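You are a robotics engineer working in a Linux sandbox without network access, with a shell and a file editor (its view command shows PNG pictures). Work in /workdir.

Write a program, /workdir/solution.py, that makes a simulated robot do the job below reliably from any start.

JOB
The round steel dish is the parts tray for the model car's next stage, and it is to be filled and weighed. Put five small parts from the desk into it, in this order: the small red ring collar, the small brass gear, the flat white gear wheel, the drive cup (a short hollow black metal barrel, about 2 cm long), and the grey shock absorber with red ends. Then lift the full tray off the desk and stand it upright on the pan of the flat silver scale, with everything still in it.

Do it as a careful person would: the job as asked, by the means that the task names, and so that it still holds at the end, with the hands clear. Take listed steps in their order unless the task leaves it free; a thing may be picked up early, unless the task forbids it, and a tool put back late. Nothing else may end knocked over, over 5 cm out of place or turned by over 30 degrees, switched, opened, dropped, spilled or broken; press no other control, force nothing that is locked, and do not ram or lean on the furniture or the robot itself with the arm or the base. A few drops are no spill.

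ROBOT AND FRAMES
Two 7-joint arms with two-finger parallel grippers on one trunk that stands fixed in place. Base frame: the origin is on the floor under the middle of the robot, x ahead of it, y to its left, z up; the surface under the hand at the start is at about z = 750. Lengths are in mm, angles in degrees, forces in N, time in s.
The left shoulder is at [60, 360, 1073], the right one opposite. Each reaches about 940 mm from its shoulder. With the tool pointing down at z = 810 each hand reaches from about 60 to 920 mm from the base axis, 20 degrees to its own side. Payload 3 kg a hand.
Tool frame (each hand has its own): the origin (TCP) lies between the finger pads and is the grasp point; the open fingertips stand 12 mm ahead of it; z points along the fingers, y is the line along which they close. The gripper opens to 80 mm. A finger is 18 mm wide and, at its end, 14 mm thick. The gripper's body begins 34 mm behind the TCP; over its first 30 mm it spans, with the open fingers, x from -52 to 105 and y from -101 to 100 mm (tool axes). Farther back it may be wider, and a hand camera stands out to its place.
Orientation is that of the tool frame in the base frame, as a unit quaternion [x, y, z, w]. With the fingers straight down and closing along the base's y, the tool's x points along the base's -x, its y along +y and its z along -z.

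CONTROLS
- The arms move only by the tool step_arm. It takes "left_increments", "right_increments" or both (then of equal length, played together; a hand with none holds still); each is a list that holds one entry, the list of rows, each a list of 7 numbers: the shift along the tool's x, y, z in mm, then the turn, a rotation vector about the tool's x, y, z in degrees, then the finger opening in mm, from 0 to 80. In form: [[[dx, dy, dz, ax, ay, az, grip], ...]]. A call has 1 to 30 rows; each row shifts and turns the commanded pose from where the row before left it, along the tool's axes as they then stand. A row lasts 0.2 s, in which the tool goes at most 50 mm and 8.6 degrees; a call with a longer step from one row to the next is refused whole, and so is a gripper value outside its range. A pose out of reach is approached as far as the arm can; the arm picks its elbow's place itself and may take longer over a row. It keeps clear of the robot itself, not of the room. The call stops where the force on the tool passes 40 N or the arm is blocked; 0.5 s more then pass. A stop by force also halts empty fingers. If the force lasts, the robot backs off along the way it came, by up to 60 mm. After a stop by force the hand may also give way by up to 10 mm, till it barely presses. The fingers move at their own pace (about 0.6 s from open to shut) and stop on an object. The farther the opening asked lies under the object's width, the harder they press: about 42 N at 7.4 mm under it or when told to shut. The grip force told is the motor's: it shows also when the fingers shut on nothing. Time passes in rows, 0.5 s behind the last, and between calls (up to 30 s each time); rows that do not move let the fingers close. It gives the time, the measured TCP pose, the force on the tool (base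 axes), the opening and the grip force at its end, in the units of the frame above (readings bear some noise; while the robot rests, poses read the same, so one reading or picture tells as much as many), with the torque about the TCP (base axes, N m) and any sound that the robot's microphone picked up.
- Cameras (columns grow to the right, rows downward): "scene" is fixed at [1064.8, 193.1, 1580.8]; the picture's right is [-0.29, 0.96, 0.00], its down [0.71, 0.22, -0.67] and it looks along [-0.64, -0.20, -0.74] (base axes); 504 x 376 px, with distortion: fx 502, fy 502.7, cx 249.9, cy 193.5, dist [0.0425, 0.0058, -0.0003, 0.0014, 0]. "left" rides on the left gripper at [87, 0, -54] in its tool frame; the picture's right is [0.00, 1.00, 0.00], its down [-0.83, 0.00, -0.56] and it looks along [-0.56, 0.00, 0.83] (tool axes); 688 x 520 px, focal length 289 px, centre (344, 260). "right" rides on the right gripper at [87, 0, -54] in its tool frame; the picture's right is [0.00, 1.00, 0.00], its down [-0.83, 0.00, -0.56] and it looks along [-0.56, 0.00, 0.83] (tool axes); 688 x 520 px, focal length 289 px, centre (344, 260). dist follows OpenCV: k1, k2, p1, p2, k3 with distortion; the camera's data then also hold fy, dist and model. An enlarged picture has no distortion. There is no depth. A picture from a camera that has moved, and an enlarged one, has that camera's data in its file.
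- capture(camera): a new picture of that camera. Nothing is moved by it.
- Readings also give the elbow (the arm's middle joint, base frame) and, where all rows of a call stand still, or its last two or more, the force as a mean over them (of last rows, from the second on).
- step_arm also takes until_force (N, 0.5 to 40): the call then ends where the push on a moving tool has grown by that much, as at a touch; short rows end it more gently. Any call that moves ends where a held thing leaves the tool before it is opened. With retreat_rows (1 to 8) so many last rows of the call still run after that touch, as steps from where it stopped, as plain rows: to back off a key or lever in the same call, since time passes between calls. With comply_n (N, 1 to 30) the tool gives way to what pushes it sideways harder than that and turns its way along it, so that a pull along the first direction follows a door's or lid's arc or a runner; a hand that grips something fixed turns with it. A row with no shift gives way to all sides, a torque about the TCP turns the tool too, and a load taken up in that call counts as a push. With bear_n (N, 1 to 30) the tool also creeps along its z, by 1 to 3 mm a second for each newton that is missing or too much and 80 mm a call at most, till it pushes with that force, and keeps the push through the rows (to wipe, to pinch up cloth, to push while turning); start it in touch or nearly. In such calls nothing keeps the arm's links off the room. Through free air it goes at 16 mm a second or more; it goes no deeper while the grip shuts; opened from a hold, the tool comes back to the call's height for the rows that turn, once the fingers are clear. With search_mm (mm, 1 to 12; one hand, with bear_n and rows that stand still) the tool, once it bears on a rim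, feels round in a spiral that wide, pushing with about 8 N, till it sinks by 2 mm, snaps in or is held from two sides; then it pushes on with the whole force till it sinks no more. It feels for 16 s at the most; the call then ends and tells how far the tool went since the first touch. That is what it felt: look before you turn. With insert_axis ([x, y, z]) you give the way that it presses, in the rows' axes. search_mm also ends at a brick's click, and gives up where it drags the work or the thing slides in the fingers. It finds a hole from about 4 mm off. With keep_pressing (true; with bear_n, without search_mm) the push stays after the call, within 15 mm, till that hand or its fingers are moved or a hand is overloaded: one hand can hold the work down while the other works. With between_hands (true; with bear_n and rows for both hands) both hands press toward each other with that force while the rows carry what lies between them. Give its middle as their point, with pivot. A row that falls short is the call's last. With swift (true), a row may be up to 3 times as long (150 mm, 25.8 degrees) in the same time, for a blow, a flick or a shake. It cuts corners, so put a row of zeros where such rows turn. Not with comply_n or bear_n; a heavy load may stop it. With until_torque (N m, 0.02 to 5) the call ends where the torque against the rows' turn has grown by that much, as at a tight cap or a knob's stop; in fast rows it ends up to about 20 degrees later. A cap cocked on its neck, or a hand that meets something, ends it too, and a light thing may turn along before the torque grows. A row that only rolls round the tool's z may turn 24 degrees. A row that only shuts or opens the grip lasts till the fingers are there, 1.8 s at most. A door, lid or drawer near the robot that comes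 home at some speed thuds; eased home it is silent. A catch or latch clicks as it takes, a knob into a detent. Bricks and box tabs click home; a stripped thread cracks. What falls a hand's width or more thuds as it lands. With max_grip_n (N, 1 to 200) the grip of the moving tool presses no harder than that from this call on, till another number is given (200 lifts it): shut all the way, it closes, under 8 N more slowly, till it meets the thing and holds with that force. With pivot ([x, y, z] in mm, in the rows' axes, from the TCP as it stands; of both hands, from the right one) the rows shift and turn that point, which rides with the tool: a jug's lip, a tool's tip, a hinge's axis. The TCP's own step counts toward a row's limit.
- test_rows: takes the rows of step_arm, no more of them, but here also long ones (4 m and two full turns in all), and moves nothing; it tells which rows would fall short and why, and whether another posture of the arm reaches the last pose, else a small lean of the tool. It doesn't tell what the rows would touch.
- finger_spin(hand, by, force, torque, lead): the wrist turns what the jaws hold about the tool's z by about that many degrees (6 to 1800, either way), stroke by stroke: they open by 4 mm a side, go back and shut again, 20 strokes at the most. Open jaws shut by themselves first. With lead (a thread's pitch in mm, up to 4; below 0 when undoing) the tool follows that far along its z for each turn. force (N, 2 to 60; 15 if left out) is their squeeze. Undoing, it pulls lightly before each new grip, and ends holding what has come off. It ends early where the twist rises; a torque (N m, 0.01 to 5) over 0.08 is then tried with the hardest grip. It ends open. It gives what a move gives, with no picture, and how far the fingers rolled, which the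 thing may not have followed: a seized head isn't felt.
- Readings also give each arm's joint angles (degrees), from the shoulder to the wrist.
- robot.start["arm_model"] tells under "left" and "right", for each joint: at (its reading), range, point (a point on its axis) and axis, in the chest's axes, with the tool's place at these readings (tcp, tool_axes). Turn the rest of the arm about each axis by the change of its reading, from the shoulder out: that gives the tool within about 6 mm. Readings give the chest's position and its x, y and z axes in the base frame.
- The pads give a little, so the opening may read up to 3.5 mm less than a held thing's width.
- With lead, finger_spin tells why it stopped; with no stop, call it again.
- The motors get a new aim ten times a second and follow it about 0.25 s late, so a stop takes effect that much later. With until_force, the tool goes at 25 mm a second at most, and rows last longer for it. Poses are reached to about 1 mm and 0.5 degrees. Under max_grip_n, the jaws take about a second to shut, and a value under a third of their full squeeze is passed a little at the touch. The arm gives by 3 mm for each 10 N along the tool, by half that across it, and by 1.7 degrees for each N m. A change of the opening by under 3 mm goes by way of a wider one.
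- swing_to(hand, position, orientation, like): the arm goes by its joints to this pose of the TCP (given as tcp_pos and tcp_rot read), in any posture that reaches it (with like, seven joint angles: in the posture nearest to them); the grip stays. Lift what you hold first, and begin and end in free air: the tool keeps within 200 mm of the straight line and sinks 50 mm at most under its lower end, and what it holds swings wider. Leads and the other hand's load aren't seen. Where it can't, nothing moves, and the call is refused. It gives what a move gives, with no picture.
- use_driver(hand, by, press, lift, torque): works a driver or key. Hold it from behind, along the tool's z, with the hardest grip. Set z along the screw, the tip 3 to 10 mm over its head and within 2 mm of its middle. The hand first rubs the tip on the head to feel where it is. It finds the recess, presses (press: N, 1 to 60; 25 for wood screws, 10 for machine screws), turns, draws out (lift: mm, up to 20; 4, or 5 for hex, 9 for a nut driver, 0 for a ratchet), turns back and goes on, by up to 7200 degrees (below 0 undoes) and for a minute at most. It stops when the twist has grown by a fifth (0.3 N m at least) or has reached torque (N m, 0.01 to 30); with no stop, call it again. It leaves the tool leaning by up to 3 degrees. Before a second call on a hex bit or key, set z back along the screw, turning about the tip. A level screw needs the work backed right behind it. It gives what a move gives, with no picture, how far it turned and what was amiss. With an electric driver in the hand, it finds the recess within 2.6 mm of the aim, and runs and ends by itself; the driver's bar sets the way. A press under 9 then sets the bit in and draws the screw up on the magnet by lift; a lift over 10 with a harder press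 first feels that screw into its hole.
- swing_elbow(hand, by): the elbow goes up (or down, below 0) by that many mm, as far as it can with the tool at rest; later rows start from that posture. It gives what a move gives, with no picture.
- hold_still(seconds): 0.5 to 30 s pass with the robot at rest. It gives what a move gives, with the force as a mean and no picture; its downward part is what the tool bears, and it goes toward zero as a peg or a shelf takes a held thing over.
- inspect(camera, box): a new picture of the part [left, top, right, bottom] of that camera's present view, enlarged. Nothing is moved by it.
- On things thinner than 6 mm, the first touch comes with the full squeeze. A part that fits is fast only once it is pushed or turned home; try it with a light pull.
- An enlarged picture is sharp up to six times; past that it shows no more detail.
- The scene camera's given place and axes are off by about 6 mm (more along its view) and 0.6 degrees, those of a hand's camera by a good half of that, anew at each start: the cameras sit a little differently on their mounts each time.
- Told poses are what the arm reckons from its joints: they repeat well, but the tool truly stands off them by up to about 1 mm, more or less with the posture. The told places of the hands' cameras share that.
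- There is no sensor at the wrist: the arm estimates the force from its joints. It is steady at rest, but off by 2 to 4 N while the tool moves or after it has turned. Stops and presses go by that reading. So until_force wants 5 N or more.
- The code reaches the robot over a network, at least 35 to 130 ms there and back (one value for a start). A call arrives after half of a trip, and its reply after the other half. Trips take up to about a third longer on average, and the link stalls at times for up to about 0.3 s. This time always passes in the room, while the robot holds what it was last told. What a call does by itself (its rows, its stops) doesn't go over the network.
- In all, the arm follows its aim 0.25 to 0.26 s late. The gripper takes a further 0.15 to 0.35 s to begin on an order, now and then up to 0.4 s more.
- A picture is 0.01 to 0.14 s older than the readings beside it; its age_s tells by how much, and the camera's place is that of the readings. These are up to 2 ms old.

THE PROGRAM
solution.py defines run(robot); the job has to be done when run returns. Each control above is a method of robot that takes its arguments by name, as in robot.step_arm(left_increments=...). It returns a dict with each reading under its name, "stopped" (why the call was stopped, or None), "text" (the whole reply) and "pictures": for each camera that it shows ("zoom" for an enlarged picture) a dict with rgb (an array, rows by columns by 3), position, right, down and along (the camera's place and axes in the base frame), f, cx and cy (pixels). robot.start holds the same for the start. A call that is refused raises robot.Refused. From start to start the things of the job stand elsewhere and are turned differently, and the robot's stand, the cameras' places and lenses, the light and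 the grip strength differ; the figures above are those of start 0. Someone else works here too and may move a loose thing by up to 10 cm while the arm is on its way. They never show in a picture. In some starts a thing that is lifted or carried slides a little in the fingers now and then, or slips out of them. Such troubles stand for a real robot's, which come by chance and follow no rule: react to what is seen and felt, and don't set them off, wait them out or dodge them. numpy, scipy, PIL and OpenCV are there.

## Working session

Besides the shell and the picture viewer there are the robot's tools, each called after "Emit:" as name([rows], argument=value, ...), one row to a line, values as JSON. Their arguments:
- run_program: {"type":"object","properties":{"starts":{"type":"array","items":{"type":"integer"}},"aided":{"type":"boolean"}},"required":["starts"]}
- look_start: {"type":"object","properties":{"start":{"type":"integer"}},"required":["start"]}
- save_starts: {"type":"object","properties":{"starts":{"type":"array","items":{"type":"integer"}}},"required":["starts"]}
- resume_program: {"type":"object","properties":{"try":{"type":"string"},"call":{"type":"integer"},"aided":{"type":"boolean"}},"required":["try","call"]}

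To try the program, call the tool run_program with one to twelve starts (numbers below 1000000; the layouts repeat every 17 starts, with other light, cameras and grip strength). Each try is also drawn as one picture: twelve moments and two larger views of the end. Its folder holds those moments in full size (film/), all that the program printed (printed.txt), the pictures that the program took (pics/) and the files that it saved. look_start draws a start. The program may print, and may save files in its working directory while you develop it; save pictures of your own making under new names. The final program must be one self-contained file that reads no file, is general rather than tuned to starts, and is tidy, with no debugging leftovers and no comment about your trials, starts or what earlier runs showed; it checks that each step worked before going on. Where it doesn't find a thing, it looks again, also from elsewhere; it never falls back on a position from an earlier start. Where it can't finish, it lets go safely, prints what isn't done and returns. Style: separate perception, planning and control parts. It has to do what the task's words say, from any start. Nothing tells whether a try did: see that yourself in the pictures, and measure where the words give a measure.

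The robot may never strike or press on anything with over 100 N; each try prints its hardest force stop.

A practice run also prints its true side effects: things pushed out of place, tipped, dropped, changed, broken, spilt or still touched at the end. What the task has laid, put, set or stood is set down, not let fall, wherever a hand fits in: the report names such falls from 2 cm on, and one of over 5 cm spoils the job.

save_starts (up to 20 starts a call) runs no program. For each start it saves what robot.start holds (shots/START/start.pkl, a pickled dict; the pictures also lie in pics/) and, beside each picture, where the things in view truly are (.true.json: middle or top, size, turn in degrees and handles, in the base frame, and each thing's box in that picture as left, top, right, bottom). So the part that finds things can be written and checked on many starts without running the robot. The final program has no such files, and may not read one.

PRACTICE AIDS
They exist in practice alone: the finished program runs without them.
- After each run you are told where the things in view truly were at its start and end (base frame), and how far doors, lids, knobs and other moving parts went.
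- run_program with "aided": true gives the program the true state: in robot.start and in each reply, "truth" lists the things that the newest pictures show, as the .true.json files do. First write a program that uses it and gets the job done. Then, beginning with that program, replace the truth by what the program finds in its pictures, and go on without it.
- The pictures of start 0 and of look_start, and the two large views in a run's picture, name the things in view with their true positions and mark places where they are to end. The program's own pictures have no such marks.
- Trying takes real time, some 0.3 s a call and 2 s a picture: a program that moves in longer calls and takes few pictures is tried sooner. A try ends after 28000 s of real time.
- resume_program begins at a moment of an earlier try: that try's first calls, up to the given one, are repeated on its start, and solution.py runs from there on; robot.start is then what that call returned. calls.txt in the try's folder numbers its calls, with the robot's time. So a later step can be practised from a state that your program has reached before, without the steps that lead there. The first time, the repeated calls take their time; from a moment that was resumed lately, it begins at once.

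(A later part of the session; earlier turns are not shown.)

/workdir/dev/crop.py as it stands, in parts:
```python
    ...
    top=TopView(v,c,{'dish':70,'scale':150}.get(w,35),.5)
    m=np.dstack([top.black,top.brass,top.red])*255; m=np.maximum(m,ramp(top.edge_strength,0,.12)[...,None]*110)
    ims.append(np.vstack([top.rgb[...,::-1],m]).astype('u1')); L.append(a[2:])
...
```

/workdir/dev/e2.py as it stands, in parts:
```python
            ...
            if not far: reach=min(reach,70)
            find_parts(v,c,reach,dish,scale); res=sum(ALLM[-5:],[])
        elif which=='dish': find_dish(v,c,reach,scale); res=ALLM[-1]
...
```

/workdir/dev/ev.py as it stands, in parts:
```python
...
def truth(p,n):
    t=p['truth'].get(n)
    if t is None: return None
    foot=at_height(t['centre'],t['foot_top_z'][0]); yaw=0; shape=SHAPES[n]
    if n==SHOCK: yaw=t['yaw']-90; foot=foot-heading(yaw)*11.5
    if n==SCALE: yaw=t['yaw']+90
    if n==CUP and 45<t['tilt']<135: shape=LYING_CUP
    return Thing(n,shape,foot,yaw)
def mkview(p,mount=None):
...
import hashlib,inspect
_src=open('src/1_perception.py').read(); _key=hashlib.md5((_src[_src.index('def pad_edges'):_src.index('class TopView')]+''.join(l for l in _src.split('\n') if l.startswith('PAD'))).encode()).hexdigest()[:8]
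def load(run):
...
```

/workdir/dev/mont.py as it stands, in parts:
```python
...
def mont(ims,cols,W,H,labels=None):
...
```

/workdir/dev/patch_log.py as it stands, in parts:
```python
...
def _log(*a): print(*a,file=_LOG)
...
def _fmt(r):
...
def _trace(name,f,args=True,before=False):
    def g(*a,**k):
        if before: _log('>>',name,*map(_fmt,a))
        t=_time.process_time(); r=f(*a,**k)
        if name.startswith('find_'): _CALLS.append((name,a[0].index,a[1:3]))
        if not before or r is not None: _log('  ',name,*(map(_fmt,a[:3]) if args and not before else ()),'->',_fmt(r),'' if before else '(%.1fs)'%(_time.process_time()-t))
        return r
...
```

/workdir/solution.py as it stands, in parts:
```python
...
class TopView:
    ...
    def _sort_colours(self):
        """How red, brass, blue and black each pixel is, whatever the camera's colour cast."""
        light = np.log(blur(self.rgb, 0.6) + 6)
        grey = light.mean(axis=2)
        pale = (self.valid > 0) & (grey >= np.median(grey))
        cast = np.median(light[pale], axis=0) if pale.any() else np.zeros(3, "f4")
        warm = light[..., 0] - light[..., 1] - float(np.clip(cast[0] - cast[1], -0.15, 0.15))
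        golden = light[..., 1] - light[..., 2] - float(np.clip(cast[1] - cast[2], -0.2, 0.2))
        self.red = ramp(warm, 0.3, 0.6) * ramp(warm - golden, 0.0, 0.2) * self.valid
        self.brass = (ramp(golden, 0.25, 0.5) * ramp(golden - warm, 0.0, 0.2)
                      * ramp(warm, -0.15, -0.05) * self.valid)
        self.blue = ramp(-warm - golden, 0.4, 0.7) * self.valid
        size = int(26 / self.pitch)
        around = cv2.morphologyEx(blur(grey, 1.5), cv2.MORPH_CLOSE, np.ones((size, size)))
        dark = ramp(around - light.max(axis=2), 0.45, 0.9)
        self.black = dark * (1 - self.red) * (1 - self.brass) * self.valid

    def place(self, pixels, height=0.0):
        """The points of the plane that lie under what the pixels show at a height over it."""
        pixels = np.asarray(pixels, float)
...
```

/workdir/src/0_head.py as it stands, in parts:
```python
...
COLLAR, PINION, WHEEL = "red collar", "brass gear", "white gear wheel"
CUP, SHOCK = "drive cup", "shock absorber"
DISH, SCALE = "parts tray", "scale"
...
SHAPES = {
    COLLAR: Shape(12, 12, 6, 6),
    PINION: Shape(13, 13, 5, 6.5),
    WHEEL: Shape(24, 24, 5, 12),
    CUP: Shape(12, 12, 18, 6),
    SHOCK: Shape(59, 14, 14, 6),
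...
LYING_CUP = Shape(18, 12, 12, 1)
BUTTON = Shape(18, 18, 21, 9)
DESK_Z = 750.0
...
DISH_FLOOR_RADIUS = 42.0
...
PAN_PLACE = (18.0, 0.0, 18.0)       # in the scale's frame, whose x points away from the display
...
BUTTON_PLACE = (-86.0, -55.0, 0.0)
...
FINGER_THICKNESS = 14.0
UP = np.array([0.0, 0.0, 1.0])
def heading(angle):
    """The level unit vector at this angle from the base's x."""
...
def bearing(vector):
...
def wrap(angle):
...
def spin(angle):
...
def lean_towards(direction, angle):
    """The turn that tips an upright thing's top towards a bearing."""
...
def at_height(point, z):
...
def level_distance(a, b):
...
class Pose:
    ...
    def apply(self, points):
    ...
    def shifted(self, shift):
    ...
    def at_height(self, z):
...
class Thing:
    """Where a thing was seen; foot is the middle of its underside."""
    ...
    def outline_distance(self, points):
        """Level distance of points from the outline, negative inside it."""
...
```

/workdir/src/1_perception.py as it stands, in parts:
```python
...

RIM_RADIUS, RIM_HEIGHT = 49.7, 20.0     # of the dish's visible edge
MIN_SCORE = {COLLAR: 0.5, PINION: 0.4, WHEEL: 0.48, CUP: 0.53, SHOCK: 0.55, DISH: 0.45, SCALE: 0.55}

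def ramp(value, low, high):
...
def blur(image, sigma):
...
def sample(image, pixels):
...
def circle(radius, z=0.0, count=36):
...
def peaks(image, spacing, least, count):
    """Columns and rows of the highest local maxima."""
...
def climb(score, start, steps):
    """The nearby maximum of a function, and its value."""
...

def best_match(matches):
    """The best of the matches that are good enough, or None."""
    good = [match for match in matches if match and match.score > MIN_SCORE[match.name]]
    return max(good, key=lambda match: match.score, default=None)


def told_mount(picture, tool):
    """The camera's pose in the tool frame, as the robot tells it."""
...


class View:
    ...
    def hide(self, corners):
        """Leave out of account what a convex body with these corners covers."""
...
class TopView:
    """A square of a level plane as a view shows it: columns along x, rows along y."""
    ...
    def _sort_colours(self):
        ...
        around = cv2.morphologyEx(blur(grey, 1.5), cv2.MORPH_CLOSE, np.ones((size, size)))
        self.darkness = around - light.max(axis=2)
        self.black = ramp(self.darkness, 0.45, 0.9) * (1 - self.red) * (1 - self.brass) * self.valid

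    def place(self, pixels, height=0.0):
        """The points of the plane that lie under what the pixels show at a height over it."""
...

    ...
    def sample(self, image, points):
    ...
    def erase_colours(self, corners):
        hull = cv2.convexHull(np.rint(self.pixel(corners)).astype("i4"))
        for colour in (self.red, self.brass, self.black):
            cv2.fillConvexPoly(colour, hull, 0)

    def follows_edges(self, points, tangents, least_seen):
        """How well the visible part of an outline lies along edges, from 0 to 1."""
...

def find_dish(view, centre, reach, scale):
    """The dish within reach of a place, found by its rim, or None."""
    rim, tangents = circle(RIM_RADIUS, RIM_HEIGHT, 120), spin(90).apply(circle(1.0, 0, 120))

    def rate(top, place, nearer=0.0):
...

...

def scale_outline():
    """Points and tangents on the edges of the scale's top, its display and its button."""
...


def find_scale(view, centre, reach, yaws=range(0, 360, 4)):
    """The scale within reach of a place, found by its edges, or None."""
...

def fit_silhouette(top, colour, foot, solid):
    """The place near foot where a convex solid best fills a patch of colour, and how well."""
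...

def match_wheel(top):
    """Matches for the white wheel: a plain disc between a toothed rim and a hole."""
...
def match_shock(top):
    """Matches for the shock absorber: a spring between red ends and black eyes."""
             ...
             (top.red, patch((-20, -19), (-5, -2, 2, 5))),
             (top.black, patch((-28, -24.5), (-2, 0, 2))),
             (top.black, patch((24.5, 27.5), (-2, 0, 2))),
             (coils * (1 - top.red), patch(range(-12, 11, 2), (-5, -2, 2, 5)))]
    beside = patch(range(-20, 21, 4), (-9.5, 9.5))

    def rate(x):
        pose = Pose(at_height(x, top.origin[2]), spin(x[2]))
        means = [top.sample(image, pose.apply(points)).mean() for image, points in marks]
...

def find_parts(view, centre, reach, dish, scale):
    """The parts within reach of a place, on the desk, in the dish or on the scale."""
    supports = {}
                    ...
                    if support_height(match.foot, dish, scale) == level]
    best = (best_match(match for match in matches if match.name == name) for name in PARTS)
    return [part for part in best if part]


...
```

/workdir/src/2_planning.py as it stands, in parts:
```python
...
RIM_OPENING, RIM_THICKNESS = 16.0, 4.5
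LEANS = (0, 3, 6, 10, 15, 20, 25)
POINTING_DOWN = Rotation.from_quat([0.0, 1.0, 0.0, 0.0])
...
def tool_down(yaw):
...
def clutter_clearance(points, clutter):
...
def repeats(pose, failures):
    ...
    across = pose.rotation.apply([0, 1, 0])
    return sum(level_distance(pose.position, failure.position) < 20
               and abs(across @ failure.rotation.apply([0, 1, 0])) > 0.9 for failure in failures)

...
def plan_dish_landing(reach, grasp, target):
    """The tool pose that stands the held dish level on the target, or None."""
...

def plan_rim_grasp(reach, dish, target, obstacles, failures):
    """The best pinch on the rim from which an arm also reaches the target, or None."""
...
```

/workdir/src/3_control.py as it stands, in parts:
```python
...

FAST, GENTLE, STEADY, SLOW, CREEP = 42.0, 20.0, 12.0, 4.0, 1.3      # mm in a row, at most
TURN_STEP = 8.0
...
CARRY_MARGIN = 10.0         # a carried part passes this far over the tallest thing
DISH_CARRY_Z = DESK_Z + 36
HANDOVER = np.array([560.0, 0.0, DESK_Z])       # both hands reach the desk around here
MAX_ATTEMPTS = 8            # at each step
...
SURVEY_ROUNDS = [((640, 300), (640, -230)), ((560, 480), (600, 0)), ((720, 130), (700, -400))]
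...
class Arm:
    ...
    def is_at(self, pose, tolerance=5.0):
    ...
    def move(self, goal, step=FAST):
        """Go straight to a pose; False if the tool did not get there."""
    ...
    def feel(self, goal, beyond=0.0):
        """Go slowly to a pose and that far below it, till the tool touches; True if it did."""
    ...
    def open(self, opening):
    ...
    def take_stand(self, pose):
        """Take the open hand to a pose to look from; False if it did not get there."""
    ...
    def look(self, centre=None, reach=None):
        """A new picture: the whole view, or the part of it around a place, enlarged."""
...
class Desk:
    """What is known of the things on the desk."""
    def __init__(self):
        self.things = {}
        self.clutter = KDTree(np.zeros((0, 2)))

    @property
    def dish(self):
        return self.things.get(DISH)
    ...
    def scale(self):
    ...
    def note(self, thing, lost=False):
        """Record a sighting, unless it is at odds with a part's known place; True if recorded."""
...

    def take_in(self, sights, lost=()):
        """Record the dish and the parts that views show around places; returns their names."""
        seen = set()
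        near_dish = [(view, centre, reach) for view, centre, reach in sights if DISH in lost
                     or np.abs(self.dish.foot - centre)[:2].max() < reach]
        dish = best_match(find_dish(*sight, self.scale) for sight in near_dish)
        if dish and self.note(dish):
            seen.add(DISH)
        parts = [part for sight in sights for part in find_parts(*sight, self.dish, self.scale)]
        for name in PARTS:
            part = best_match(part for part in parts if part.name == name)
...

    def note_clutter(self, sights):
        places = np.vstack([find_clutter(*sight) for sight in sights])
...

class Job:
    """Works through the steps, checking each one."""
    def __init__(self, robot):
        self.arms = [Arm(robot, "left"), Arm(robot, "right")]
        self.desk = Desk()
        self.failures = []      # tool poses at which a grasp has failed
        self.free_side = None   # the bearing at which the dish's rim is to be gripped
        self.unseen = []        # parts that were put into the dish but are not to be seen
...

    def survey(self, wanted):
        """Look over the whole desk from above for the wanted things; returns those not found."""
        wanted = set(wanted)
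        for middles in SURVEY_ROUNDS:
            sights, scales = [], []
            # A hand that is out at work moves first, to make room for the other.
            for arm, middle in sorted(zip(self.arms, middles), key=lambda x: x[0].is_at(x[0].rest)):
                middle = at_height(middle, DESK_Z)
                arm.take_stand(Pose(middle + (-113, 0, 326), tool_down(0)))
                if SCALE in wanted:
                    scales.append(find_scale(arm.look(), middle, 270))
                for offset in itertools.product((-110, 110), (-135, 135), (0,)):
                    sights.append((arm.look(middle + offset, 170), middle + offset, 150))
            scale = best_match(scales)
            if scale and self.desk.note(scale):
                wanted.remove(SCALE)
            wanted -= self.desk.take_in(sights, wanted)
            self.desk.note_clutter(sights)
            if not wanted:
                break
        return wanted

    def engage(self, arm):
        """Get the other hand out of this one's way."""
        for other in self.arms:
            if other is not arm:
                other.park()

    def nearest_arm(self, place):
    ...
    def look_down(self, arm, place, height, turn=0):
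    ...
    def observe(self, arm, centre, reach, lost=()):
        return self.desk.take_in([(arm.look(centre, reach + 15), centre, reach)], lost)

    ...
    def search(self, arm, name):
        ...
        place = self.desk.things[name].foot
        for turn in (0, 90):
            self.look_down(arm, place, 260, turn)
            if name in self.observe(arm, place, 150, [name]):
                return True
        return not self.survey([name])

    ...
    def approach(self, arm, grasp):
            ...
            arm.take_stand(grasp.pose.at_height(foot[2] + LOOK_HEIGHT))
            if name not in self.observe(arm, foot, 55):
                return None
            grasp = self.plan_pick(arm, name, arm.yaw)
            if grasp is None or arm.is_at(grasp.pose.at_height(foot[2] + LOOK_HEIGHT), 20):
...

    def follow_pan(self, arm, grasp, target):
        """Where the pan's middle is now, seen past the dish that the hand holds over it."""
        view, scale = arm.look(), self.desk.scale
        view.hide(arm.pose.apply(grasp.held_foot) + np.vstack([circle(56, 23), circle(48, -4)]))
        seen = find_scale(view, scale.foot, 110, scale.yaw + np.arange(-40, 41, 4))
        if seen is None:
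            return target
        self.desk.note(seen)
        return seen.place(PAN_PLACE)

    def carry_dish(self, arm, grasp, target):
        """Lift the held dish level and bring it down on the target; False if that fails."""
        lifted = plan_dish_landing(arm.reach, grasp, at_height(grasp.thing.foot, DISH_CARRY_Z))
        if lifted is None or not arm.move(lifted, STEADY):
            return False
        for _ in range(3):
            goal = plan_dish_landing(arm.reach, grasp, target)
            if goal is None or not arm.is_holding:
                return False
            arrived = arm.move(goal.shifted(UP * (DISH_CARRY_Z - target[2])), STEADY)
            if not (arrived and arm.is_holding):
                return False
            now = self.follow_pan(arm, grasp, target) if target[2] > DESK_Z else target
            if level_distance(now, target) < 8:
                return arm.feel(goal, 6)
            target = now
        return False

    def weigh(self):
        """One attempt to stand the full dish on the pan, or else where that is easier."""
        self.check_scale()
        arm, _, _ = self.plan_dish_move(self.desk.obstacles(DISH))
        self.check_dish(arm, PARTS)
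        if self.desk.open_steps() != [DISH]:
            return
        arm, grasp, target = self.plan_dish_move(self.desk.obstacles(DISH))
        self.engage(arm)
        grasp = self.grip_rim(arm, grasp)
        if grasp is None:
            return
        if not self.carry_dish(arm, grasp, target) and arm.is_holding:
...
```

```bash
cd /workdir && cp -r src /tmp/src_v1 && python3 - <<'EOF'
def sub(f,a,b):
    s=open(f).read(); assert s.count(a)==1,(f,a[:60],s.count(a)); open(f,'w').write(s.replace(a,b))
def between(f,a,b,new):
    s=open(f).read(); i=s.index(a); j=s.index(b,i); open(f,'w').write(s[:i]+new+s[j:])
P='src/1_perception.py'; L='src/2_planning.py'; C='src/3_control.py'
sub(P,'''RIM_RADIUS, RIM_HEIGHT = 49.7, 20.0     # of the dish's visible edge
MIN_SCORE = {COLLAR: 0.5, PINION: 0.4, WHEEL: 0.48, CUP: 0.53,''','''RIM_RADIUS, RIM_HEIGHT = 49.7, 20.0     # of the dish's visible edge
MIN_SCORE = {COLLAR: 0.5, PINION: 0.4, WHEEL: 0.48, CUP: 0.45,''')
sub(P,'''        self.darkness = around - light.max(axis=2)
        self.black = ramp(self.darkness, 0.45, 0.9) * (1 - self.red) * (1 - self.brass) * self.valid
''','''        dark = ramp(around - light.max(axis=2), 0.45, 0.9)
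        self.black = dark * (1 - self.red) * (1 - self.brass) * self.valid
        # Neither shadows nor printer's ink are jet black.
        self.jet = ramp(cast.mean() - grey, 1.4, 1.9) * self.valid
''')
sub(P,"        for colour in (self.red, self.brass, self.black):","        for colour in (self.red, self.brass, self.black, self.jet):")
sub(P,'''def find_dish(view, centre, reach, scale):
    """The dish within reach of a place, found by its rim, or None."""
    rim, tangents = circle(RIM_RADIUS, RIM_HEIGHT, 120), spin(90).apply(circle(1.0, 0, 120))
''','''def rim_outline():
    """Points and tangents on the dish's rim."""
    return circle(RIM_RADIUS, RIM_HEIGHT, 120), spin(90).apply(circle(1.0, 0, 120))


def find_dish(view, centre, reach, scale):
    """The dish within reach of a place, found by its rim, or None."""
    rim, tangents = rim_outline()
''')
sub(P,'''def scale_outline():''','''def find_held_dish(view, foot):
    """How the dish hangs in the fingers that should hold it level at a place, or None."""
    rim, tangents = rim_outline()
    top, tool = TopView(view, foot + UP * RIM_HEIGHT, 80, 0.8), view.tool

    def dish_after(slide, *turn):
        tilt = Rotation.from_rotvec(tool.rotation.apply(turn), degrees=True)
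        return Thing(DISH, SHAPES[DISH], tool.apply(UP * slide) + tilt.apply(foot - tool.position),
                     tilt=tilt)

    def rate(x):
        dish = dish_after(*x)
        return top.follows_edges(dish.place(rim), dish.tilt.apply(tangents), 0.6)

    guesses = itertools.product(range(-2, 11, 2), range(-8, 9, 2), range(-8, 9, 4), (-4, 0, 4))
    fits = [climb(rate, guess, [1] * 4) for guess in sorted(guesses, key=rate)[-3:]]
    return best_match(replace(dish_after(*x), score=score) for x, score in fits)


def scale_outline():''')
between(P,"def fit_silhouette(","def match_wheel(",'''def fit_silhouette(top, colour, core, foot, solid):
    """The place near foot where a convex solid best fills a patch of colour, and how well.

    The core is the purest of that colour.
    """
    half = int(45 / top.pitch)
    corners = top.pixel(foot + solid)
    middle = corners.mean(axis=0)
    filled = np.zeros((2 * half + 1,) * 2, np.uint8)
    hull = cv2.convexHull(np.rint((corners - middle + half) * 16).astype("i4"))
    cv2.fillConvexPoly(filled, hull, 1, shift=4)
    away = cv2.distanceTransform(1 - filled, cv2.DIST_L2, 5) * top.pitch
    inside, around = (np.argwhere(mask)[:, ::-1] - half + middle
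                      for mask in (away == 0, (away > 0.6) & (away < 3)))
    shift, score = climb(lambda x: sample(colour, inside + x).mean()
                         - sample(colour, around + x).mean(), [0, 0], [2, 2])

    # A patch that goes on beyond the silhouette belongs to some larger thing.
    patch = cv2.getRectSubPix(core, filled.shape, tuple(middle + shift))
    labels, _ = ndimage.label(blur(patch, 1.5 / top.pitch) > 0.6)
    spill = np.isin(labels, labels[(filled > 0) & (labels > 0)])[away > 3].sum() / len(inside)
    hidden = 1 - sample(top.valid, around + shift).mean()
    foot = top.place(top.pixel(foot + solid.mean(axis=0)) + shift, solid[:, 2].mean())
    return foot, score - 0.5 * ramp(spill, 0.2, 0.8) - hidden


def match_barrel(top, name, colour, core):
    """Matches for a small round part of one colour; the cup may also lie on its side."""
    shape = SHAPES[name]
    radius = shape.width / 2
    upright = np.vstack([circle(radius), circle(radius, shape.height)])
    postures = [(shape, 0.0, upright)]
    if name == CUP:
        lying = upright[:, ::-1] + [-shape.height / 2, 0, radius]
        postures += [(LYING_CUP, yaw, spin(yaw).apply(lying)) for yaw in range(0, 180, 15)]
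    blobs = blur(colour, 3.5 / top.pitch) - blur(colour, 10 / top.pitch)
    matches = []
    for pixel in peaks(blobs, int(12 / top.pitch), 0.15, 6):
        for posture, yaw, solid in postures:
            guess = top.place(pixel, posture.height / 2)
            foot, score = fit_silhouette(top, colour, core, guess, solid)
            matches.append(Thing(name, posture, foot, yaw, score - 0.04 * (posture is LYING_CUP)))
            if score < 0.2 and posture is shape:
                break
    return matches


''')
between(P,'''    def rate(x):
        pose = Pose(at_height(x, top.origin[2]), spin(x[2]))''',"def find_parts(",'''    def rate(x, slope=0):
        pose = Pose(at_height(x, top.origin[2] + 0.4 * abs(slope)),
                    Rotation.from_euler("ZY", [x[2], slope], degrees=True))
        means = [top.sample(image, pose.apply(points)).mean() for image, points in marks]
        return (np.prod(np.add(means, 0.01)) ** (1 / len(marks)) * (0.8 + 0.4 * min(*means, 0.5))
                - 0.15 * top.sample(coils, pose.apply(beside)).mean() - 0.08 * (slope != 0))

    def refine(guess, slope=0):
        x, score = climb(lambda x: rate(x, slope), guess, [1.5, 1.5, 3])
        foot = at_height(x, top.origin[2] + 0.4 * abs(slope))
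        return Thing(SHOCK, SHAPES[SHOCK], foot, wrap(x[2]), score, lean_towards(x[2], slope))

    matches = []
    for pixel in peaks(blur(top.red, 2.5 / top.pitch), int(10 / top.pitch), 0.3, 8):
        cap = top.place(pixel, 7.0)
        guesses = [(*(cap - heading(yaw) * 19)[:2], yaw) for yaw in range(0, 360, 6)]
        matches.append(refine(max(guesses, key=rate)))

    # A poor match may be a shock absorber that leans on something.
    flat = max(matches, key=lambda match: match.score, default=None)
    if flat and 0.1 < flat.score < 0.65:
        ends = top.pixel(flat.place(patch((19, -19), (0,))))
        for slope in (-40, -20, 20, 40):
            cap, seat = (top.place(end, 7 + 0.4 * abs(slope) + side * slope / 3)
                         for end, side in zip(ends, (-1, 1)))
            axis = heading(bearing(cap - seat)) * np.cos(np.radians(slope))
            matches.append(refine((*(cap - axis * (19 + slope / 8))[:2], bearing(axis)), slope))
    return matches


def doubt(top, part):
    """How much speaks against a match on the desk, where tools and printed sheets lie too."""
    around = part.foot + np.vstack([circle(part.shape.length / 2 + gap) for gap in range(8, 33, 4)])
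    crowded, cased = (top.sample(image, around).mean() for image in (top.busy, top.blue))
    against = 1.5 * max(crowded - 0.2, 0) + 3 * cased
    if part.name == CUP:
        body = part.foot + np.vstack([circle(4, z) for z in (6, part.shape.height)])
        against += 0.3 - min(top.sample(top.jet, body).mean(), 0.2)
    return against


def match_parts(view, centre, reach, scale):
    """Matches for all parts within reach of a place that stand at that place's height."""
    top = TopView(view, centre, reach, 0.5)
    if scale:
        top.erase_colours(scale.place(circle(BUTTON.width / 2 + 4, BUTTON.height) + BUTTON_PLACE))
    shocks = match_shock(top)
    shock = best_match(shocks)
    if shock:
        top.erase_colours(shock.place(np.vstack([
            circle(radius, along)[:, ::-1] + UP * 7
            for radius, along in ((4, -31), (8.5, -23), (8.5, 24), (4, 31))])))
    matches = (shocks + match_wheel(top) + match_barrel(top, COLLAR, top.red, top.red)
               + match_barrel(top, PINION, top.brass, top.brass)
               + match_barrel(top, CUP, top.black, top.jet))
    if centre[2] > DESK_Z:
        return matches
    return [replace(match, score=match.score - doubt(top, match)) for match in matches]


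''')
EOF
dev/build dev/patch_log.py; export OMP_NUM_THREADS=1; (python3 dev/e2.py parts runs/006* runs/007_start{17,19,20,21} > /tmp/o1 & python3 dev/e2.py parts runs/007_start{22,23,25,27,29,30} >/tmp/o2; wait); cat /tmp/o1 /tmp/o2
```

```text
1619 solution.py
brass gea desk 7 med 0.79 sd [0.8 0.2 0. ] max [1.3 0.3 0. ] low 0.71 006_9:12 0.77 007_17:16 0.78 007_21:15
brass gea far 11 med 0.68 sd [1.7 0.9 0. ] max [3.5 1.6 0. ] low 0.55 007_20:2 0.56 007_19:3 0.60 007_17:9
brass gea raised 35 med 0.76 sd [0.7 0.6 0. ] max [1.6 1.9 0. ] low 0.67 006_1:17 0.67 007_21:26 0.67 007_20:26
drive cup desk 6 med 0.81 sd [0.8 0.3 0. ] max [1.3 0.5 0. ] low 0.75 007_20:21 0.75 007_17:22 0.79 007_20:15
drive cup far 10 med 0.77 sd [1.2 2.2 0. ] max [2.3 4.5 0. ] low 0.58 007_20:25 0.61 007_19:9 0.65 007_19:16
drive cup raised 23 med 0.79 sd [0.9 0.7 0. ] max [1.9 2.1 0. ] low 0.71 006_9:37 0.73 007_17:33 0.74 007_21:26
red colla desk 6 med 0.89 sd [0.7 0.3 0. ] max [1.4 0.5 0. ] low 0.88 006_9:12 0.89 007_17:12 0.89 007_20:12
red colla far 9 med 0.81 sd [1.8 0.9 0. ] max [3.6 1.5 0. ] low 0.74 007_17:3 0.76 007_19:19 0.77 007_21:3
red colla raised 41 med 0.83 sd [0.8 0.5 0. ] max [2.2 2.6 0. ] low 0.79 006_9:26 0.80 007_17:29 0.80 006_9:23
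shock abs desk 6 med 0.89 sd [2.2 0.5 1.9] max [3.5 1.3 4.2] low 0.71 007_20:27 0.79 006_9:24 0.88 007_21:24
shock abs far 9 med 0.85 sd [1.6 2.1 1. ] max [3.  3.7 1.7] low 0.65 007_20:11 0.69 007_19:9 0.78 007_20:25
shock abs raised 17 med 0.97 sd [1.2 0.9 1.3] max [2.2 2.3 2.6] low 0.87 006_1:30 0.88 007_20:29 0.90 006_9:26
white gea desk 6 med 0.89 sd [0.8 0.3 0. ] max [1.4 0.6 0. ] low 0.72 007_17:19 0.79 007_19:26 0.87 007_20:18
white gea far 8 med 0.88 sd [1.6 1.2 0. ] max [2.5 2.5 0. ] low 0.60 007_20:9 0.69 007_19:16 0.80 007_19:9
white gea raised 29 med 0.97 sd [0.6 0.6 0. ] max [1.5 1.9 0. ] low 0.94 007_20:29 0.95 007_20:26 0.95 007_17:24
FALSE white gear wheel 0.35 007_20:3:491,431,750  | 0.30 007_20:9:678,-116,768 scale | 0.29 007_19:12:329,359,750  | 0.29 007_19:61:554,689,750  |
FALSE drive cup 0.46 007_20:10:808,-402,750  | 0.45 006_1:10:711,-409,750  | 0.44 007_17:21:658,65,754 parts tra | 0.43 006_9:10:706,-403,750  |
FALSE shock absorber 0.35 006_1:35:702,-126,772 white gea | 0.30 006_9:28:636,119,754 white gea | 0.27 006_1:26:658,192,754 brass gea | 0.23 006_9:15:507,387,758 shock abs |
FALSE red collar 0.66 006_9:15:509,387,750 shock abs | 0.50 007_19:11:614,-30,750 shock abs | 0.49 006_9:12:510,390,750 shock abs | 0.15 006_1:21:569,21,750 shock abs |
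FALSE brass gear 0.20 007_19:17:449,254,750  | 0.18 007_19:4:841,314,750  | 0.17 007_17:5:787,363,750  | 0.17 007_20:5:888,416,750  |
0.5984806828870031 s per call
brass gea desk 6 med 0.82 sd [0.5 0.5 0. ] max [1.3 1.1 0. ] low 0.79 007_25:15 0.81 007_23:26 0.81 007_22:16
brass gea far 26 med 0.79 sd [1.  0.8 0. ] max [1.9 1.7 0. ] low 0.53 007_23:3 0.54 007_22:2 0.62 007_25:3
brass gea raised 38 med 0.76 sd [0.5 0.6 0. ] max [1.4 1.4 0. ] low 0.65 007_27:17 0.68 007_27:26 0.69 007_27:20
drive cup desk 6 med 0.76 sd [0.7 0.6 0. ] max [1.2 0.8 0. ] low 0.67 007_22:22 0.75 007_27:21 0.76 007_23:32
drive cup far 20 med 0.70 sd [1.1 1.1 0. ] max [3.2 3.9 0. ] low 0.45 007_30:47 0.60 007_30:51 0.62 007_30:74
drive cup raised 26 med 0.77 sd [0.8 0.8 0. ] max [2.  1.5 0. ] low 0.47 007_30:43 0.49 007_30:44 0.62 007_22:27
red colla desk 6 med 0.88 sd [0.7 0.4 0. ] max [1.5 0.8 0. ] low 0.85 007_25:12 0.87 007_29:12 0.88 007_22:12
red colla far 23 med 0.81 sd [1.4 0.9 0. ] max [3.7 2.5 0. ] low 0.74 007_22:3 0.77 007_27:3 0.78 007_29:3
red colla raised 44 med 0.83 sd [0.7 0.6 0. ] max [1.4 1.2 0. ] low 0.80 007_30:44 0.80 007_27:32 0.80 007_27:14
shock abs desk 15 med 0.89 sd [3.1 0.5 0.5] max [4.8 1.2 1. ] low -1.00 007_30:71 -1.00 007_30:77 -1.00 007_30:75
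shock abs far 21 med 0.79 sd [1.6 2.5 2.5] max [ 2.4  6.9 10.8] low -1.00 007_30:65 -1.00 007_30:66 -1.00 007_30:68
shock abs raised 15 med 0.98 sd [1.  0.9 1.2] max [1.7 1.9 2.2] low 0.96 007_23:43 0.97 007_27:28 0.97 007_22:29
white gea desk 6 med 0.86 sd [0.8 0.7 0. ] max [1.8 1.3 0. ] low 0.72 007_29:19 0.76 007_30:18 0.79 007_25:18
white gea far 14 med 0.87 sd [1.4 2.  0. ] max [3.  4.7 0. ] low 0.31 007_23:20 0.76 007_29:8 0.77 007_22:2
white gea raised 32 med 0.97 sd [0.4 0.6 0. ] max [1.  1.6 0. ] low 0.61 007_23:37 0.68 007_23:31 0.90 007_25:30
FALSE white gear wheel 0.34 007_23:14:598,739,750  | 0.33 007_30:45:709,-75,772 parts tra | 0.31 007_30:9:579,-118,768 scale | 0.31 007_30:25:579,-118,768 scale |
FALSE drive cup 0.59 007_30:20:548,10,754 parts tra | 0.52 007_25:23:731,57,754 parts tra | 0.50 007_30:46:682,-36,768 scale | 0.49 007_30:50:707,-404,750  |
FALSE shock absorber 0.80 007_30:66:688,-12,750 shock abs | 0.66 007_30:62:687,-9,758 shock abs | 0.66 007_30:74:690,-11,750 shock abs | 0.64 007_30:76:690,-11,750 shock abs |
FALSE red collar 0.66 007_30:51:694,-18,750 shock abs | 0.57 007_30:75:688,-18,750 shock abs | 0.55 007_30:67:689,-18,750 shock abs | 0.55 007_25:9:518,16,750 shock abs |
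FALSE brass gear 0.18 007_25:5:835,366,750  | 0.18 007_30:57:402,606,750  | 0.18 007_27:5:839,365,750  | 0.18 007_22:5:833,368,750  |
0.6659456340745947 s per call
```

```bash
cd /workdir && sed -i 's/m=np.dstack(\[top.black,top.brass,top.red\])/m=np.dstack([top.black,np.maximum(top.brass,top.jet*.7),top.red])/' dev/crop.py && python3 dev/crop.py view/a1.png 007_30:20:548,10,754 007_25:23:731,57,754 007_20:10:808,-402 007_30:50:707,-404 007_23:20:wheel 007_23:37:wheel 007_30:71:shock 006_9:15:509,387
```

```text
(no output)
```

View /workdir/view/a1.png

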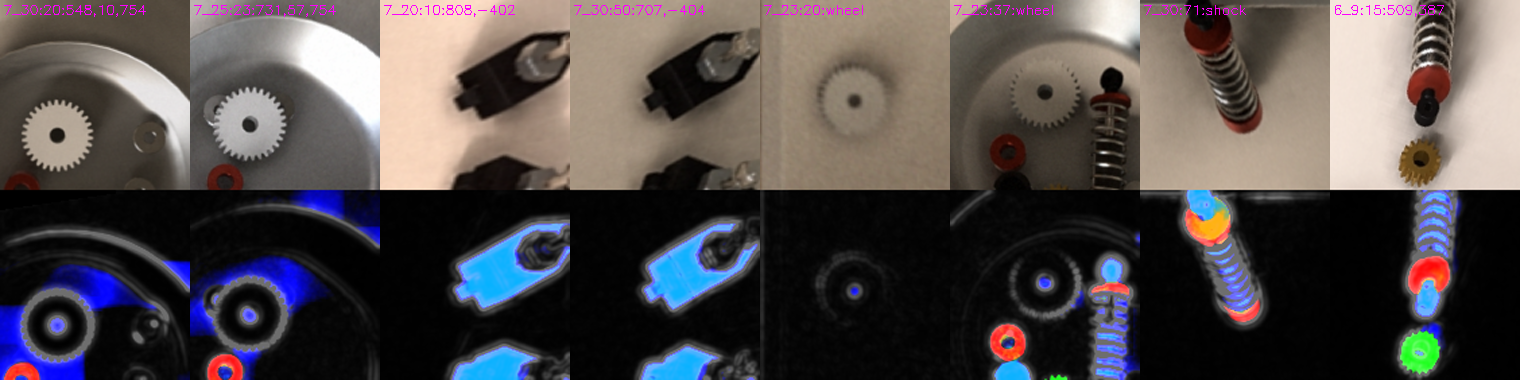

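```bash
cd /workdir && cat > dev/ed.py <<'EOF'
def sub(f,a,b):
    s=open(f).read(); assert s.count(a)==1,(f,a[:60],s.count(a)); open(f,'w').write(s.replace(a,b))
def between(f,a,b,new):
    s=open(f).read(); i=s.index(a); j=s.index(b,i); open(f,'w').write(s[:i]+new+s[j:])
H='src/0_head.py'; P='src/1_perception.py'; L='src/2_planning.py'; C='src/3_control.py'
EOF
python3 - <<'EOF'
exec(open('dev/ed.py').read())
sub(P,"ramp(cast.mean() - grey, 1.4, 1.9)","ramp(max(float(cast.mean()), 5.0) - grey, 1.4, 1.9)")
sub(P,"0.5 * ramp(spill, 0.2, 0.8)","0.4 * ramp(spill, 0.1, 0.4)")
sub(P,'''             (top.black, patch((-28, -24.5), (-2, 0, 2))),
             (top.black, patch((24.5, 27.5), (-2, 0, 2))),
''','''             (top.black, patch((-28, -24.5, 24.5, 27.5), (-2, 0, 2))),
''')
between(P,"def best_match(","def told_mount(",'''def is_good(match):
    return match is not None and match.score > MIN_SCORE[match.name]


def best_match(matches):
    """The best of the matches that are good enough, or None."""
    return max(filter(is_good, matches), key=lambda match: match.score, default=None)


''')
between(P,"def doubt(","def match_parts(",'''def doubt(top, part):
    """How much speaks for a match being a piece of a tool, a print or a reflection instead."""
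    def share(image, radii, z=0.0):
        return top.sample(image, part.foot + np.vstack([circle(r, z) for r in radii])).mean()

    against = 0.0
    if part.name == CUP:
        against += 0.2 - min(share(top.jet, (3, 5), 0.7 * part.shape.height), 0.2)
    if top.origin[2] == DESK_Z:
        around = part.shape.length / 2 + np.arange(8, 33, 4)
        against += 1.5 * max(share(top.busy, around) - 0.2, 0) + 3 * share(top.blue, around)
        against += 0.08 * (part.shape is LYING_CUP)
        if part.name == COLLAR:
            against += max(share(top.busy, (11, 13), 3) - 0.1, 0)
    return against


''')
sub(P,'''    if centre[2] > DESK_Z:
        return matches
''','')
sub(P,'''    """The parts within reach of a place, on the desk, in the dish or on the scale."""''','''    """Matches for parts within reach of a place: on the desk, in the dish or on the scale."""''')
sub(P,'''    best = (best_match(match for match in matches if match.name == name) for name in PARTS)
    return [part for part in best if part]
''','''    return matches
''')

# planning
sub(L,'''    return sum(level_distance(pose.position, failure.position) < 20
               and abs(across @ failure.rotation.apply([0, 1, 0])) > 0.9 for failure in failures)''','''    likeness = [across @ failure.rotation.apply([0, 1, 0]) for failure in failures
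                if level_distance(pose.position, failure.position) < 20]
    return sum((like > 0.9) + (like < -0.9) / 2 for like in likeness)''')
sub(L,'''LEANS = (0,''','''SKIM_HEIGHT = 9.0           # the dish is carried this low, so that a slip spills nothing
LEANS = (0,''')
sub(L,'''def plan_rim_grasp(''','''def plan_dish_way(dish, target, scale, clutter):
    """Places of the dish's foot on its way to over the target; it rises only where it has to."""
    low, high = DESK_Z + SKIM_HEIGHT, DESK_Z + scale.shape.height + SKIM_HEIGHT
    line = np.linspace(dish.foot, target, 2 + int(level_distance(dish.foot, target) / 4))
    room = np.minimum(scale.outline_distance(line), clutter_clearance(line[:, None], clutter))
    blocked = np.flatnonzero(room < dish.shape.width / 2 + FINGER_THICKNESS + 4)
    if not len(blocked):
        return [at_height(dish.foot, low), at_height(target, low)]
    if blocked[0] < 3:
        way = [at_height(dish.foot, high)]
    else:
        step = line[blocked[0] - 1]
        way = [at_height(dish.foot, low), at_height(step, low), at_height(step, high)]
    over_edge = line[room < DISH_FLOOR_RADIUS - 8][:1]
    return way + [at_height(place, high) for place in (*over_edge, target)]


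def plan_rim_grasp(''')

# control
sub(C,"42.0, 20.0, 12.0, 4.0, 1.3 ","42.0, 20.0, 12.0, 4.0, 0.8 ")
sub(C,"DISH_CARRY_Z = DESK_Z + 36\n","MAX_SAG = 5.0               # a dish that hangs lower than this has slid in the fingers\n")
sub(C,'''        self.clutter = KDTree(np.zeros((0, 2)))

''','''        self.clutter = KDTree(np.zeros((0, 2)))
        self.failures = []      # tool poses at which a grasp has failed

''')
sub(C,'''        self.desk = Desk()
        self.failures = []      # tool poses at which a grasp has failed
''','''        self.desk = Desk()
''')
s=open(C).read(); i=s.index('class Job:'); open(C,'w').write(s[:i]+s[i:].replace('self.failures','self.desk.failures'))
between(C,"    def take_in(","    def note_clutter(",'''    def trust(self, match):
        """How much better a match is than it has to be, less for each failed grasp there."""
        failed = sum(level_distance(match.foot, pose.position) < 20 for pose in self.failures)
        return match.score - MIN_SCORE[match.name] - 0.05 * failed

    def ranked(self, name, matches):
        return sorted((match for match in matches if match and match.name == name),
                      key=self.trust, reverse=True)

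    def sure_of(self, names):
        return {name for name in names if self.trust(self.things[name]) > 0.1}

    def note_best(self, names, matches, lost=()):
        """Record the best match for each of these things; returns the names of those seen."""
        return {name for name in names if any(
            self.note(match, name in lost) for match in filter(is_good, self.ranked(name, matches)))}

    def take_in(self, sights, lost, matches):
        """Add what views show around places to the matches, and record the best of them."""
        seen = self.note_best([SCALE], matches)
        matches += [find_dish(view, centre, reach, self.scale) for view, centre, reach in sights
                    if DISH in lost or np.abs(self.dish.foot - centre)[:2].max() < reach]
        seen |= self.note_best([DISH], matches)
        matches += [part for sight in sights for part in find_parts(*sight, self.dish, self.scale)]
        return seen | self.note_best(PARTS, matches, lost)

''')
between(C,"    def survey(","    def engage(",'''    def survey(self, wanted):
        """Look over the whole desk from above for the wanted things; returns those not found."""
        wanted, seen, matches = set(wanted), set(), []
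        for middles in SURVEY_ROUNDS:
            sights = []
            # A hand that is out at work moves first, to make room for the other.
            for arm, middle in sorted(zip(self.arms, middles), key=lambda x: x[0].is_at(x[0].rest)):
                middle = at_height(middle, DESK_Z)
                arm.take_stand(Pose(middle + (-113, 0, 326), tool_down(0)))
                if SCALE in wanted:
                    matches.append(find_scale(arm.look(), middle, 270))
                for offset in itertools.product((-110, 110), (-135, 135), (0,)):
                    sights.append((arm.look(middle + offset, 170), middle + offset, 150))
            seen |= self.desk.take_in(sights, wanted, matches)
            closer = [self.zoom_in(hint.foot)
                      for name in PARTS if name in wanted - self.desk.sure_of(seen)
                      for hint in self.desk.ranked(name, matches)[:3]]
            seen |= self.desk.take_in(closer, wanted, matches)
            self.desk.note_clutter(sights)
            if wanted <= self.desk.sure_of(seen):
                break
        return wanted - seen

    def zoom_in(self, place):
        arm = min(self.arms, key=lambda arm: level_distance(place, arm.pose.position))
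        return arm.look(place, 55), place, 30

''')
sub(C,"centre, reach)], lost)","centre, reach)], lost, [])")
sub(C,'''        for turn in (0, 90):
            self.look_down(arm, place, 260, turn)
            if name in self.observe(arm, place, 150, [name]):
                return True
        return not self.survey([name])''','''        seen = set()
        for turn in (0, 90):
            self.look_down(arm, place, 260, turn)
            seen |= self.observe(arm, place, 150, [name])
            if name in self.desk.sure_of(seen):
                return True
        nearby = [self.desk.things[name]] if name in seen else []
        return not self.survey([name], nearby)''')
sub(C,'''    def survey(self, wanted):''','''    def survey(self, wanted, known=()):''')
sub(C,"set(wanted), set(), []","set(wanted), set(), list(known)")
sub(C,'''            if name not in self.observe(arm, foot, 55):
                return None''','''            if name not in self.observe(arm, foot, 55):
                self.desk.failures.append(grasp.pose)
                return None''')
between(C,"    def follow_pan(","    def weigh(",'''    def follow_pan(self, arm, grasp, target):
        """Where the pan's middle is now, seen past the dish that the hand holds over it."""
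        view, scale = arm.look(), self.desk.scale
        view.hide(arm.pose.apply(grasp.held_foot) + np.vstack([circle(56, 23), circle(48, -4)]))
        seen = find_scale(view, scale.foot, 110, scale.yaw + np.arange(-40, 41, 4))
        if seen is None:
            return target
        self.desk.note(seen)
        return seen.place(PAN_PLACE)

    @staticmethod
    def holds_level(arm, grasp):
        """Whether the dish is seen to sit in the fingers as it was gripped."""
        foot = arm.pose.apply(grasp.held_foot)
        dish = find_held_dish(arm.look(), foot) if arm.is_holding else None
        return bool(dish) and dish.place(circle(DISH_FLOOR_RADIUS))[:, 2].min() > foot[2] - MAX_SAG

    @staticmethod
    def move_dish(arm, grasp, foot):
        """Take the held dish level to a place; False if that fails."""
        pose = plan_dish_landing(arm.reach, grasp, foot)
        return pose is not None and arm.move(pose, STEADY) and arm.is_holding

    def carry_dish(self, arm, grasp, target):
        """Lift the held dish and bring it down on the target; False if that fails."""
        way = plan_dish_way(grasp.thing, target, self.desk.scale, self.desk.clutter)
        for before, foot in zip(way[:1] + way, way[:-1]):
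            if not (self.move_dish(arm, grasp, foot) and self.holds_level(arm, grasp)):
                if arm.is_holding and self.desk.scale.outline_distance(foot) < RIM_RADIUS:
                    self.move_dish(arm, grasp, before)      # back to where it can stand flat
                return False
        for _ in range(3):
            if not self.move_dish(arm, grasp, at_height(target, way[-1][2])):
                return False
            now = self.follow_pan(arm, grasp, target) if target[2] > DESK_Z else target
            if level_distance(now, target) < 8:
                return arm.feel(arm.pose.shifted(UP * (target[2] - way[-1][2])), 6)
            target = now
        return False

''')
EOF
dev/build dev/patch_log.py
sed -i 's/find_parts(v,c,reach,dish,scale); res=sum(ALLM\[-5:\],\[\])/res=find_parts(v,c,reach,dish,scale)/' dev/e2.py
sed -i "s/if n==SHOCK: yaw=t\['yaw'\]-90;/if n==SHOCK: yaw=t['yaw']-(90 if t['tilt']<90 else -90);/" dev/ev.py
python3 - <<'EOF'
exec(open('dev/ed.py').read())
sub('dev/patch_log.py',"        if not before or r is not None: _log('  ',name,*(map(_fmt,a[:3]) if args and not before else ()),'->',_fmt(r),","        q=[m for m in (best_match(x for x in r if x.name==n) for n in PARTS) if m] if name=='find_parts' else r\n        if name!='find_clutter' and (not before or r is not None): _log('  ',name,*(map(_fmt,a[:3]) if args and not before else ()),'->',_fmt(q),")
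EOF
dev/build dev/patch_log.py
export OMP_NUM_THREADS=1; (python3 dev/e2.py parts runs/006* runs/007_start{17,19,20,21} > /tmp/o1 & python3 dev/e2.py parts runs/007_start{22,23,25,27,29,30} >/tmp/o2; wait); cat /tmp/o1 /tmp/o2 | grep -v "^brass\|^white\|FALSE [bw]" | sed 's/ sd .* low//'
```

```text
src/3_control.py: 226: 101
1675 solution.py
src/3_control.py: 226: 101
1676 solution.py
drive cup desk 6 med 0.91 0.85 007_20:21 0.85 007_17:22 0.89 007_20:15
drive cup far 10 med 0.87 0.58 007_20:25 0.71 007_19:9 0.75 007_19:16
drive cup raised 23 med 0.79 0.61 006_1:30 0.71 006_9:37 0.73 007_17:33
red colla desk 6 med 0.89 0.88 006_9:12 0.89 007_17:12 0.89 007_20:12
red colla far 9 med 0.81 0.74 007_17:3 0.76 007_19:19 0.77 007_21:3
red colla raised 41 med 0.83 0.79 006_9:26 0.80 007_17:29 0.80 006_9:23
shock abs desk 6 med 0.90 0.88 007_21:24 0.88 007_20:27 0.90 006_9:24
shock abs far 9 med 0.87 0.78 007_20:25 0.80 007_19:9 0.83 007_20:11
shock abs raised 17 med 0.96 0.90 007_20:29 0.91 006_1:30 0.92 006_9:26
FALSE drive cup 0.48 007_20:10:808,-402,750  | 0.47 006_1:10:711,-409,750  | 0.45 006_9:10:706,-403,750  | 0.45 006_1:26:626,209,750 parts tra |
FALSE shock absorber 0.56 006_9:31:635,140,754 brass gea | 0.55 006_9:26:630,137,754 brass gea | 0.53 007_17:33:695,-153,772 brass gea | 0.51 006_9:33:635,142,754 brass gea |
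FALSE red collar 0.32 006_9:15:509,387,750 shock abs | 0.20 006_9:12:510,390,750 shock abs | 0.19 007_19:11:614,-30,750 shock abs | -0.14 006_1:21:569,21,750 shock abs |
0.5957537097131421 s per call
drive cup desk 6 med 0.86 0.80 007_22:22 0.85 007_27:21 0.86 007_23:32
drive cup far 20 med 0.62 0.07 007_30:47L 0.11 007_30:72L 0.12 007_30:65L 007_30:47L 007_30:65L 007_30:66L 007_30:68L
drive cup raised 26 med 0.77 0.05 007_30:43L 0.37 007_23:37 0.47 007_22:27 007_30:43L
red colla desk 6 med 0.88 0.64 007_25:12 0.87 007_29:12 0.88 007_22:12
red colla far 23 med 0.81 0.65 007_25:2 0.74 007_22:3 0.77 007_27:3
red colla raised 44 med 0.83 0.80 007_30:44 0.80 007_27:32 0.80 007_27:14
shock abs desk 15 med 0.88 0.36 007_30:77 0.39 007_30:69 0.40 007_30:73
shock abs far 22 med 0.82 0.32 007_30:51 0.61 007_30:47 0.66 007_30:68
shock abs raised 15 med 0.98 0.97 007_23:43 0.97 007_22:29 0.97 007_27:28
FALSE drive cup 0.51 007_30:50:707,-404,750  | 0.51 007_30:26:708,-404,750  | 0.50 007_30:10:707,-404,750  | 0.50 007_30:46:682,-36,768 shock abs |
FALSE shock absorber 0.56 007_30:73:693,-5,750 shock abs | 0.56 007_30:64:692,-6,750 shock abs | 0.55 007_30:67:693,-6,750 shock abs | 0.55 007_30:77:692,-5,750 shock abs |
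FALSE red collar 0.30 007_25:18:518,50,750 shock abs | 0.18 007_30:63:700,4,750 shock abs | 0.15 007_30:51:694,-18,750 shock abs | 0.11 007_30:75:699,9,750 shock abs |
0.6388875341963494 s per call
```

```bash
cd /workdir && python3 - <<'EOF'
exec(open('dev/ed.py').read())
between(P,"        dark = ramp(around","    def place(self, pixels",'''        darkness = around - light.max(axis=2)
        self.black = ramp(darkness, 0.45, 0.9) * (1 - self.red) * (1 - self.brass) * self.valid
        self.jet = ramp(darkness, 1.1, 1.6) * self.black    # darker than shadows and printer's ink

''')
sub(P,'''        if part.name == COLLAR:
            against += max(share(top.busy, (11, 13), 3) - 0.1, 0)
''','''        if part.name in (COLLAR, CUP):
            close = max(part.shape.length, part.shape.height) / 2 + np.array([5, 7])
            against += 0.6 * max(share(top.busy, close, part.shape.height / 2) - 0.1, 0)
''')
sub(C,'''        return {name for name in names if any(
            self.note(match, name in lost) for match in filter(is_good, self.ranked(name, matches)))}''','''        good = list(filter(is_good, matches))
        return {name for name in names
                if any(self.note(match, name in lost) for match in self.ranked(name, good))}''')
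EOF
cat > dev/e7.py <<'EOF'
exec(open('dev/ev.py').read())
d=load('runs/007_start30'); ims=[];L=[]
for i in (64,67,69,71,73,77,51,65):
    p=d['pics'][i]; v=mkview(p,d['M'][p['side']]); t=truth(p,SHOCK)
    top=TopView(v,at_height(t.foot,750),55,.5)
    ms=sorted(match_shock(top),key=lambda m:-m.score)
    print(i,t.foot,t.yaw,*[f"{m.foot} {m.yaw:.0f} {m.tilt.as_rotvec(degrees=True)@heading(m.yaw+90):.0f} {m.score:.2f} |" for m in ms[:3]])
    im=cv2.resize(top.rgb[...,::-1].astype('u1'),None,fx=2,fy=2)
    for x,c in ((-26,(255,0,0)),(-19.5,(0,255,255)),(0,(0,255,0)),(19,(255,0,255)),(26,(255,0,0))):
        cv2.circle(im,tuple((2*top.pixel(ms[0].place([x,0,7]))).astype(int)),3,c,-1)
    ims.append(im); L.append(str(i))
cv2.imwrite('view/a1.png',mont(ims,4,330,330,L))
EOF
python3 dev/e7.py
```

```text
64 [689.7 -13.7 748. ] 68.0 [692.1  -6.2 750. ] 67 0 0.56 | [691.4 -12.5 758. ] 69 20 0.42 | [695.2  -9.4 766. ] 80 40 0.31 |
67 [689.7 -13.7 748. ] 68.0 [693.3  -6.4 750. ] 67 0 0.55 | [691.6 -11.6 758. ] 68 20 0.35 | [691.5  -8.  766. ] 65 40 0.31 |
69 [689.7 -13.7 748. ] 68.0 [692.2  -5.2 750. ] 66 0 0.54 | [691.4 -10.7 758. ] 70 20 0.36 | [693.3  -7.5 766. ] 69 40 0.24 |
71 [689.7 -13.7 748. ] 68.0 [692.4  -6.3 750. ] 66 0 0.54 | [690.8 -12.1 758. ] 68 20 0.42 | [693.5  -8.8 766. ] 65 40 0.25 |
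73 [689.7 -13.7 748. ] 68.0 [693.2  -6.  750. ] 66 0 0.56 | [691.4 -11.6 758. ] 68 20 0.41 | [693.2  -7.8 766. ] 68 40 0.28 |
77 [689.7 -13.7 748. ] 68.0 [692.6  -5.3 750. ] 66 0 0.54 | [691.7 -11.  758. ] 69 20 0.36 | [693.   -7.9 766. ] 69 40 0.28 |
51 [689.7 -13.7 748. ] 68.0 [690.1 -12.3 758. ] 69 20 0.42 | [695.8  -6.2 750. ] 71 0 0.37 | [687.8  -4.4 766. ] 46 40 0.28 |
65 [689.7 -13.7 748. ] 68.0 [690.5 -11.2 750. ] -112 0 0.73 | [690.8 -10.1 750. ] 66 0 0.72 |
```

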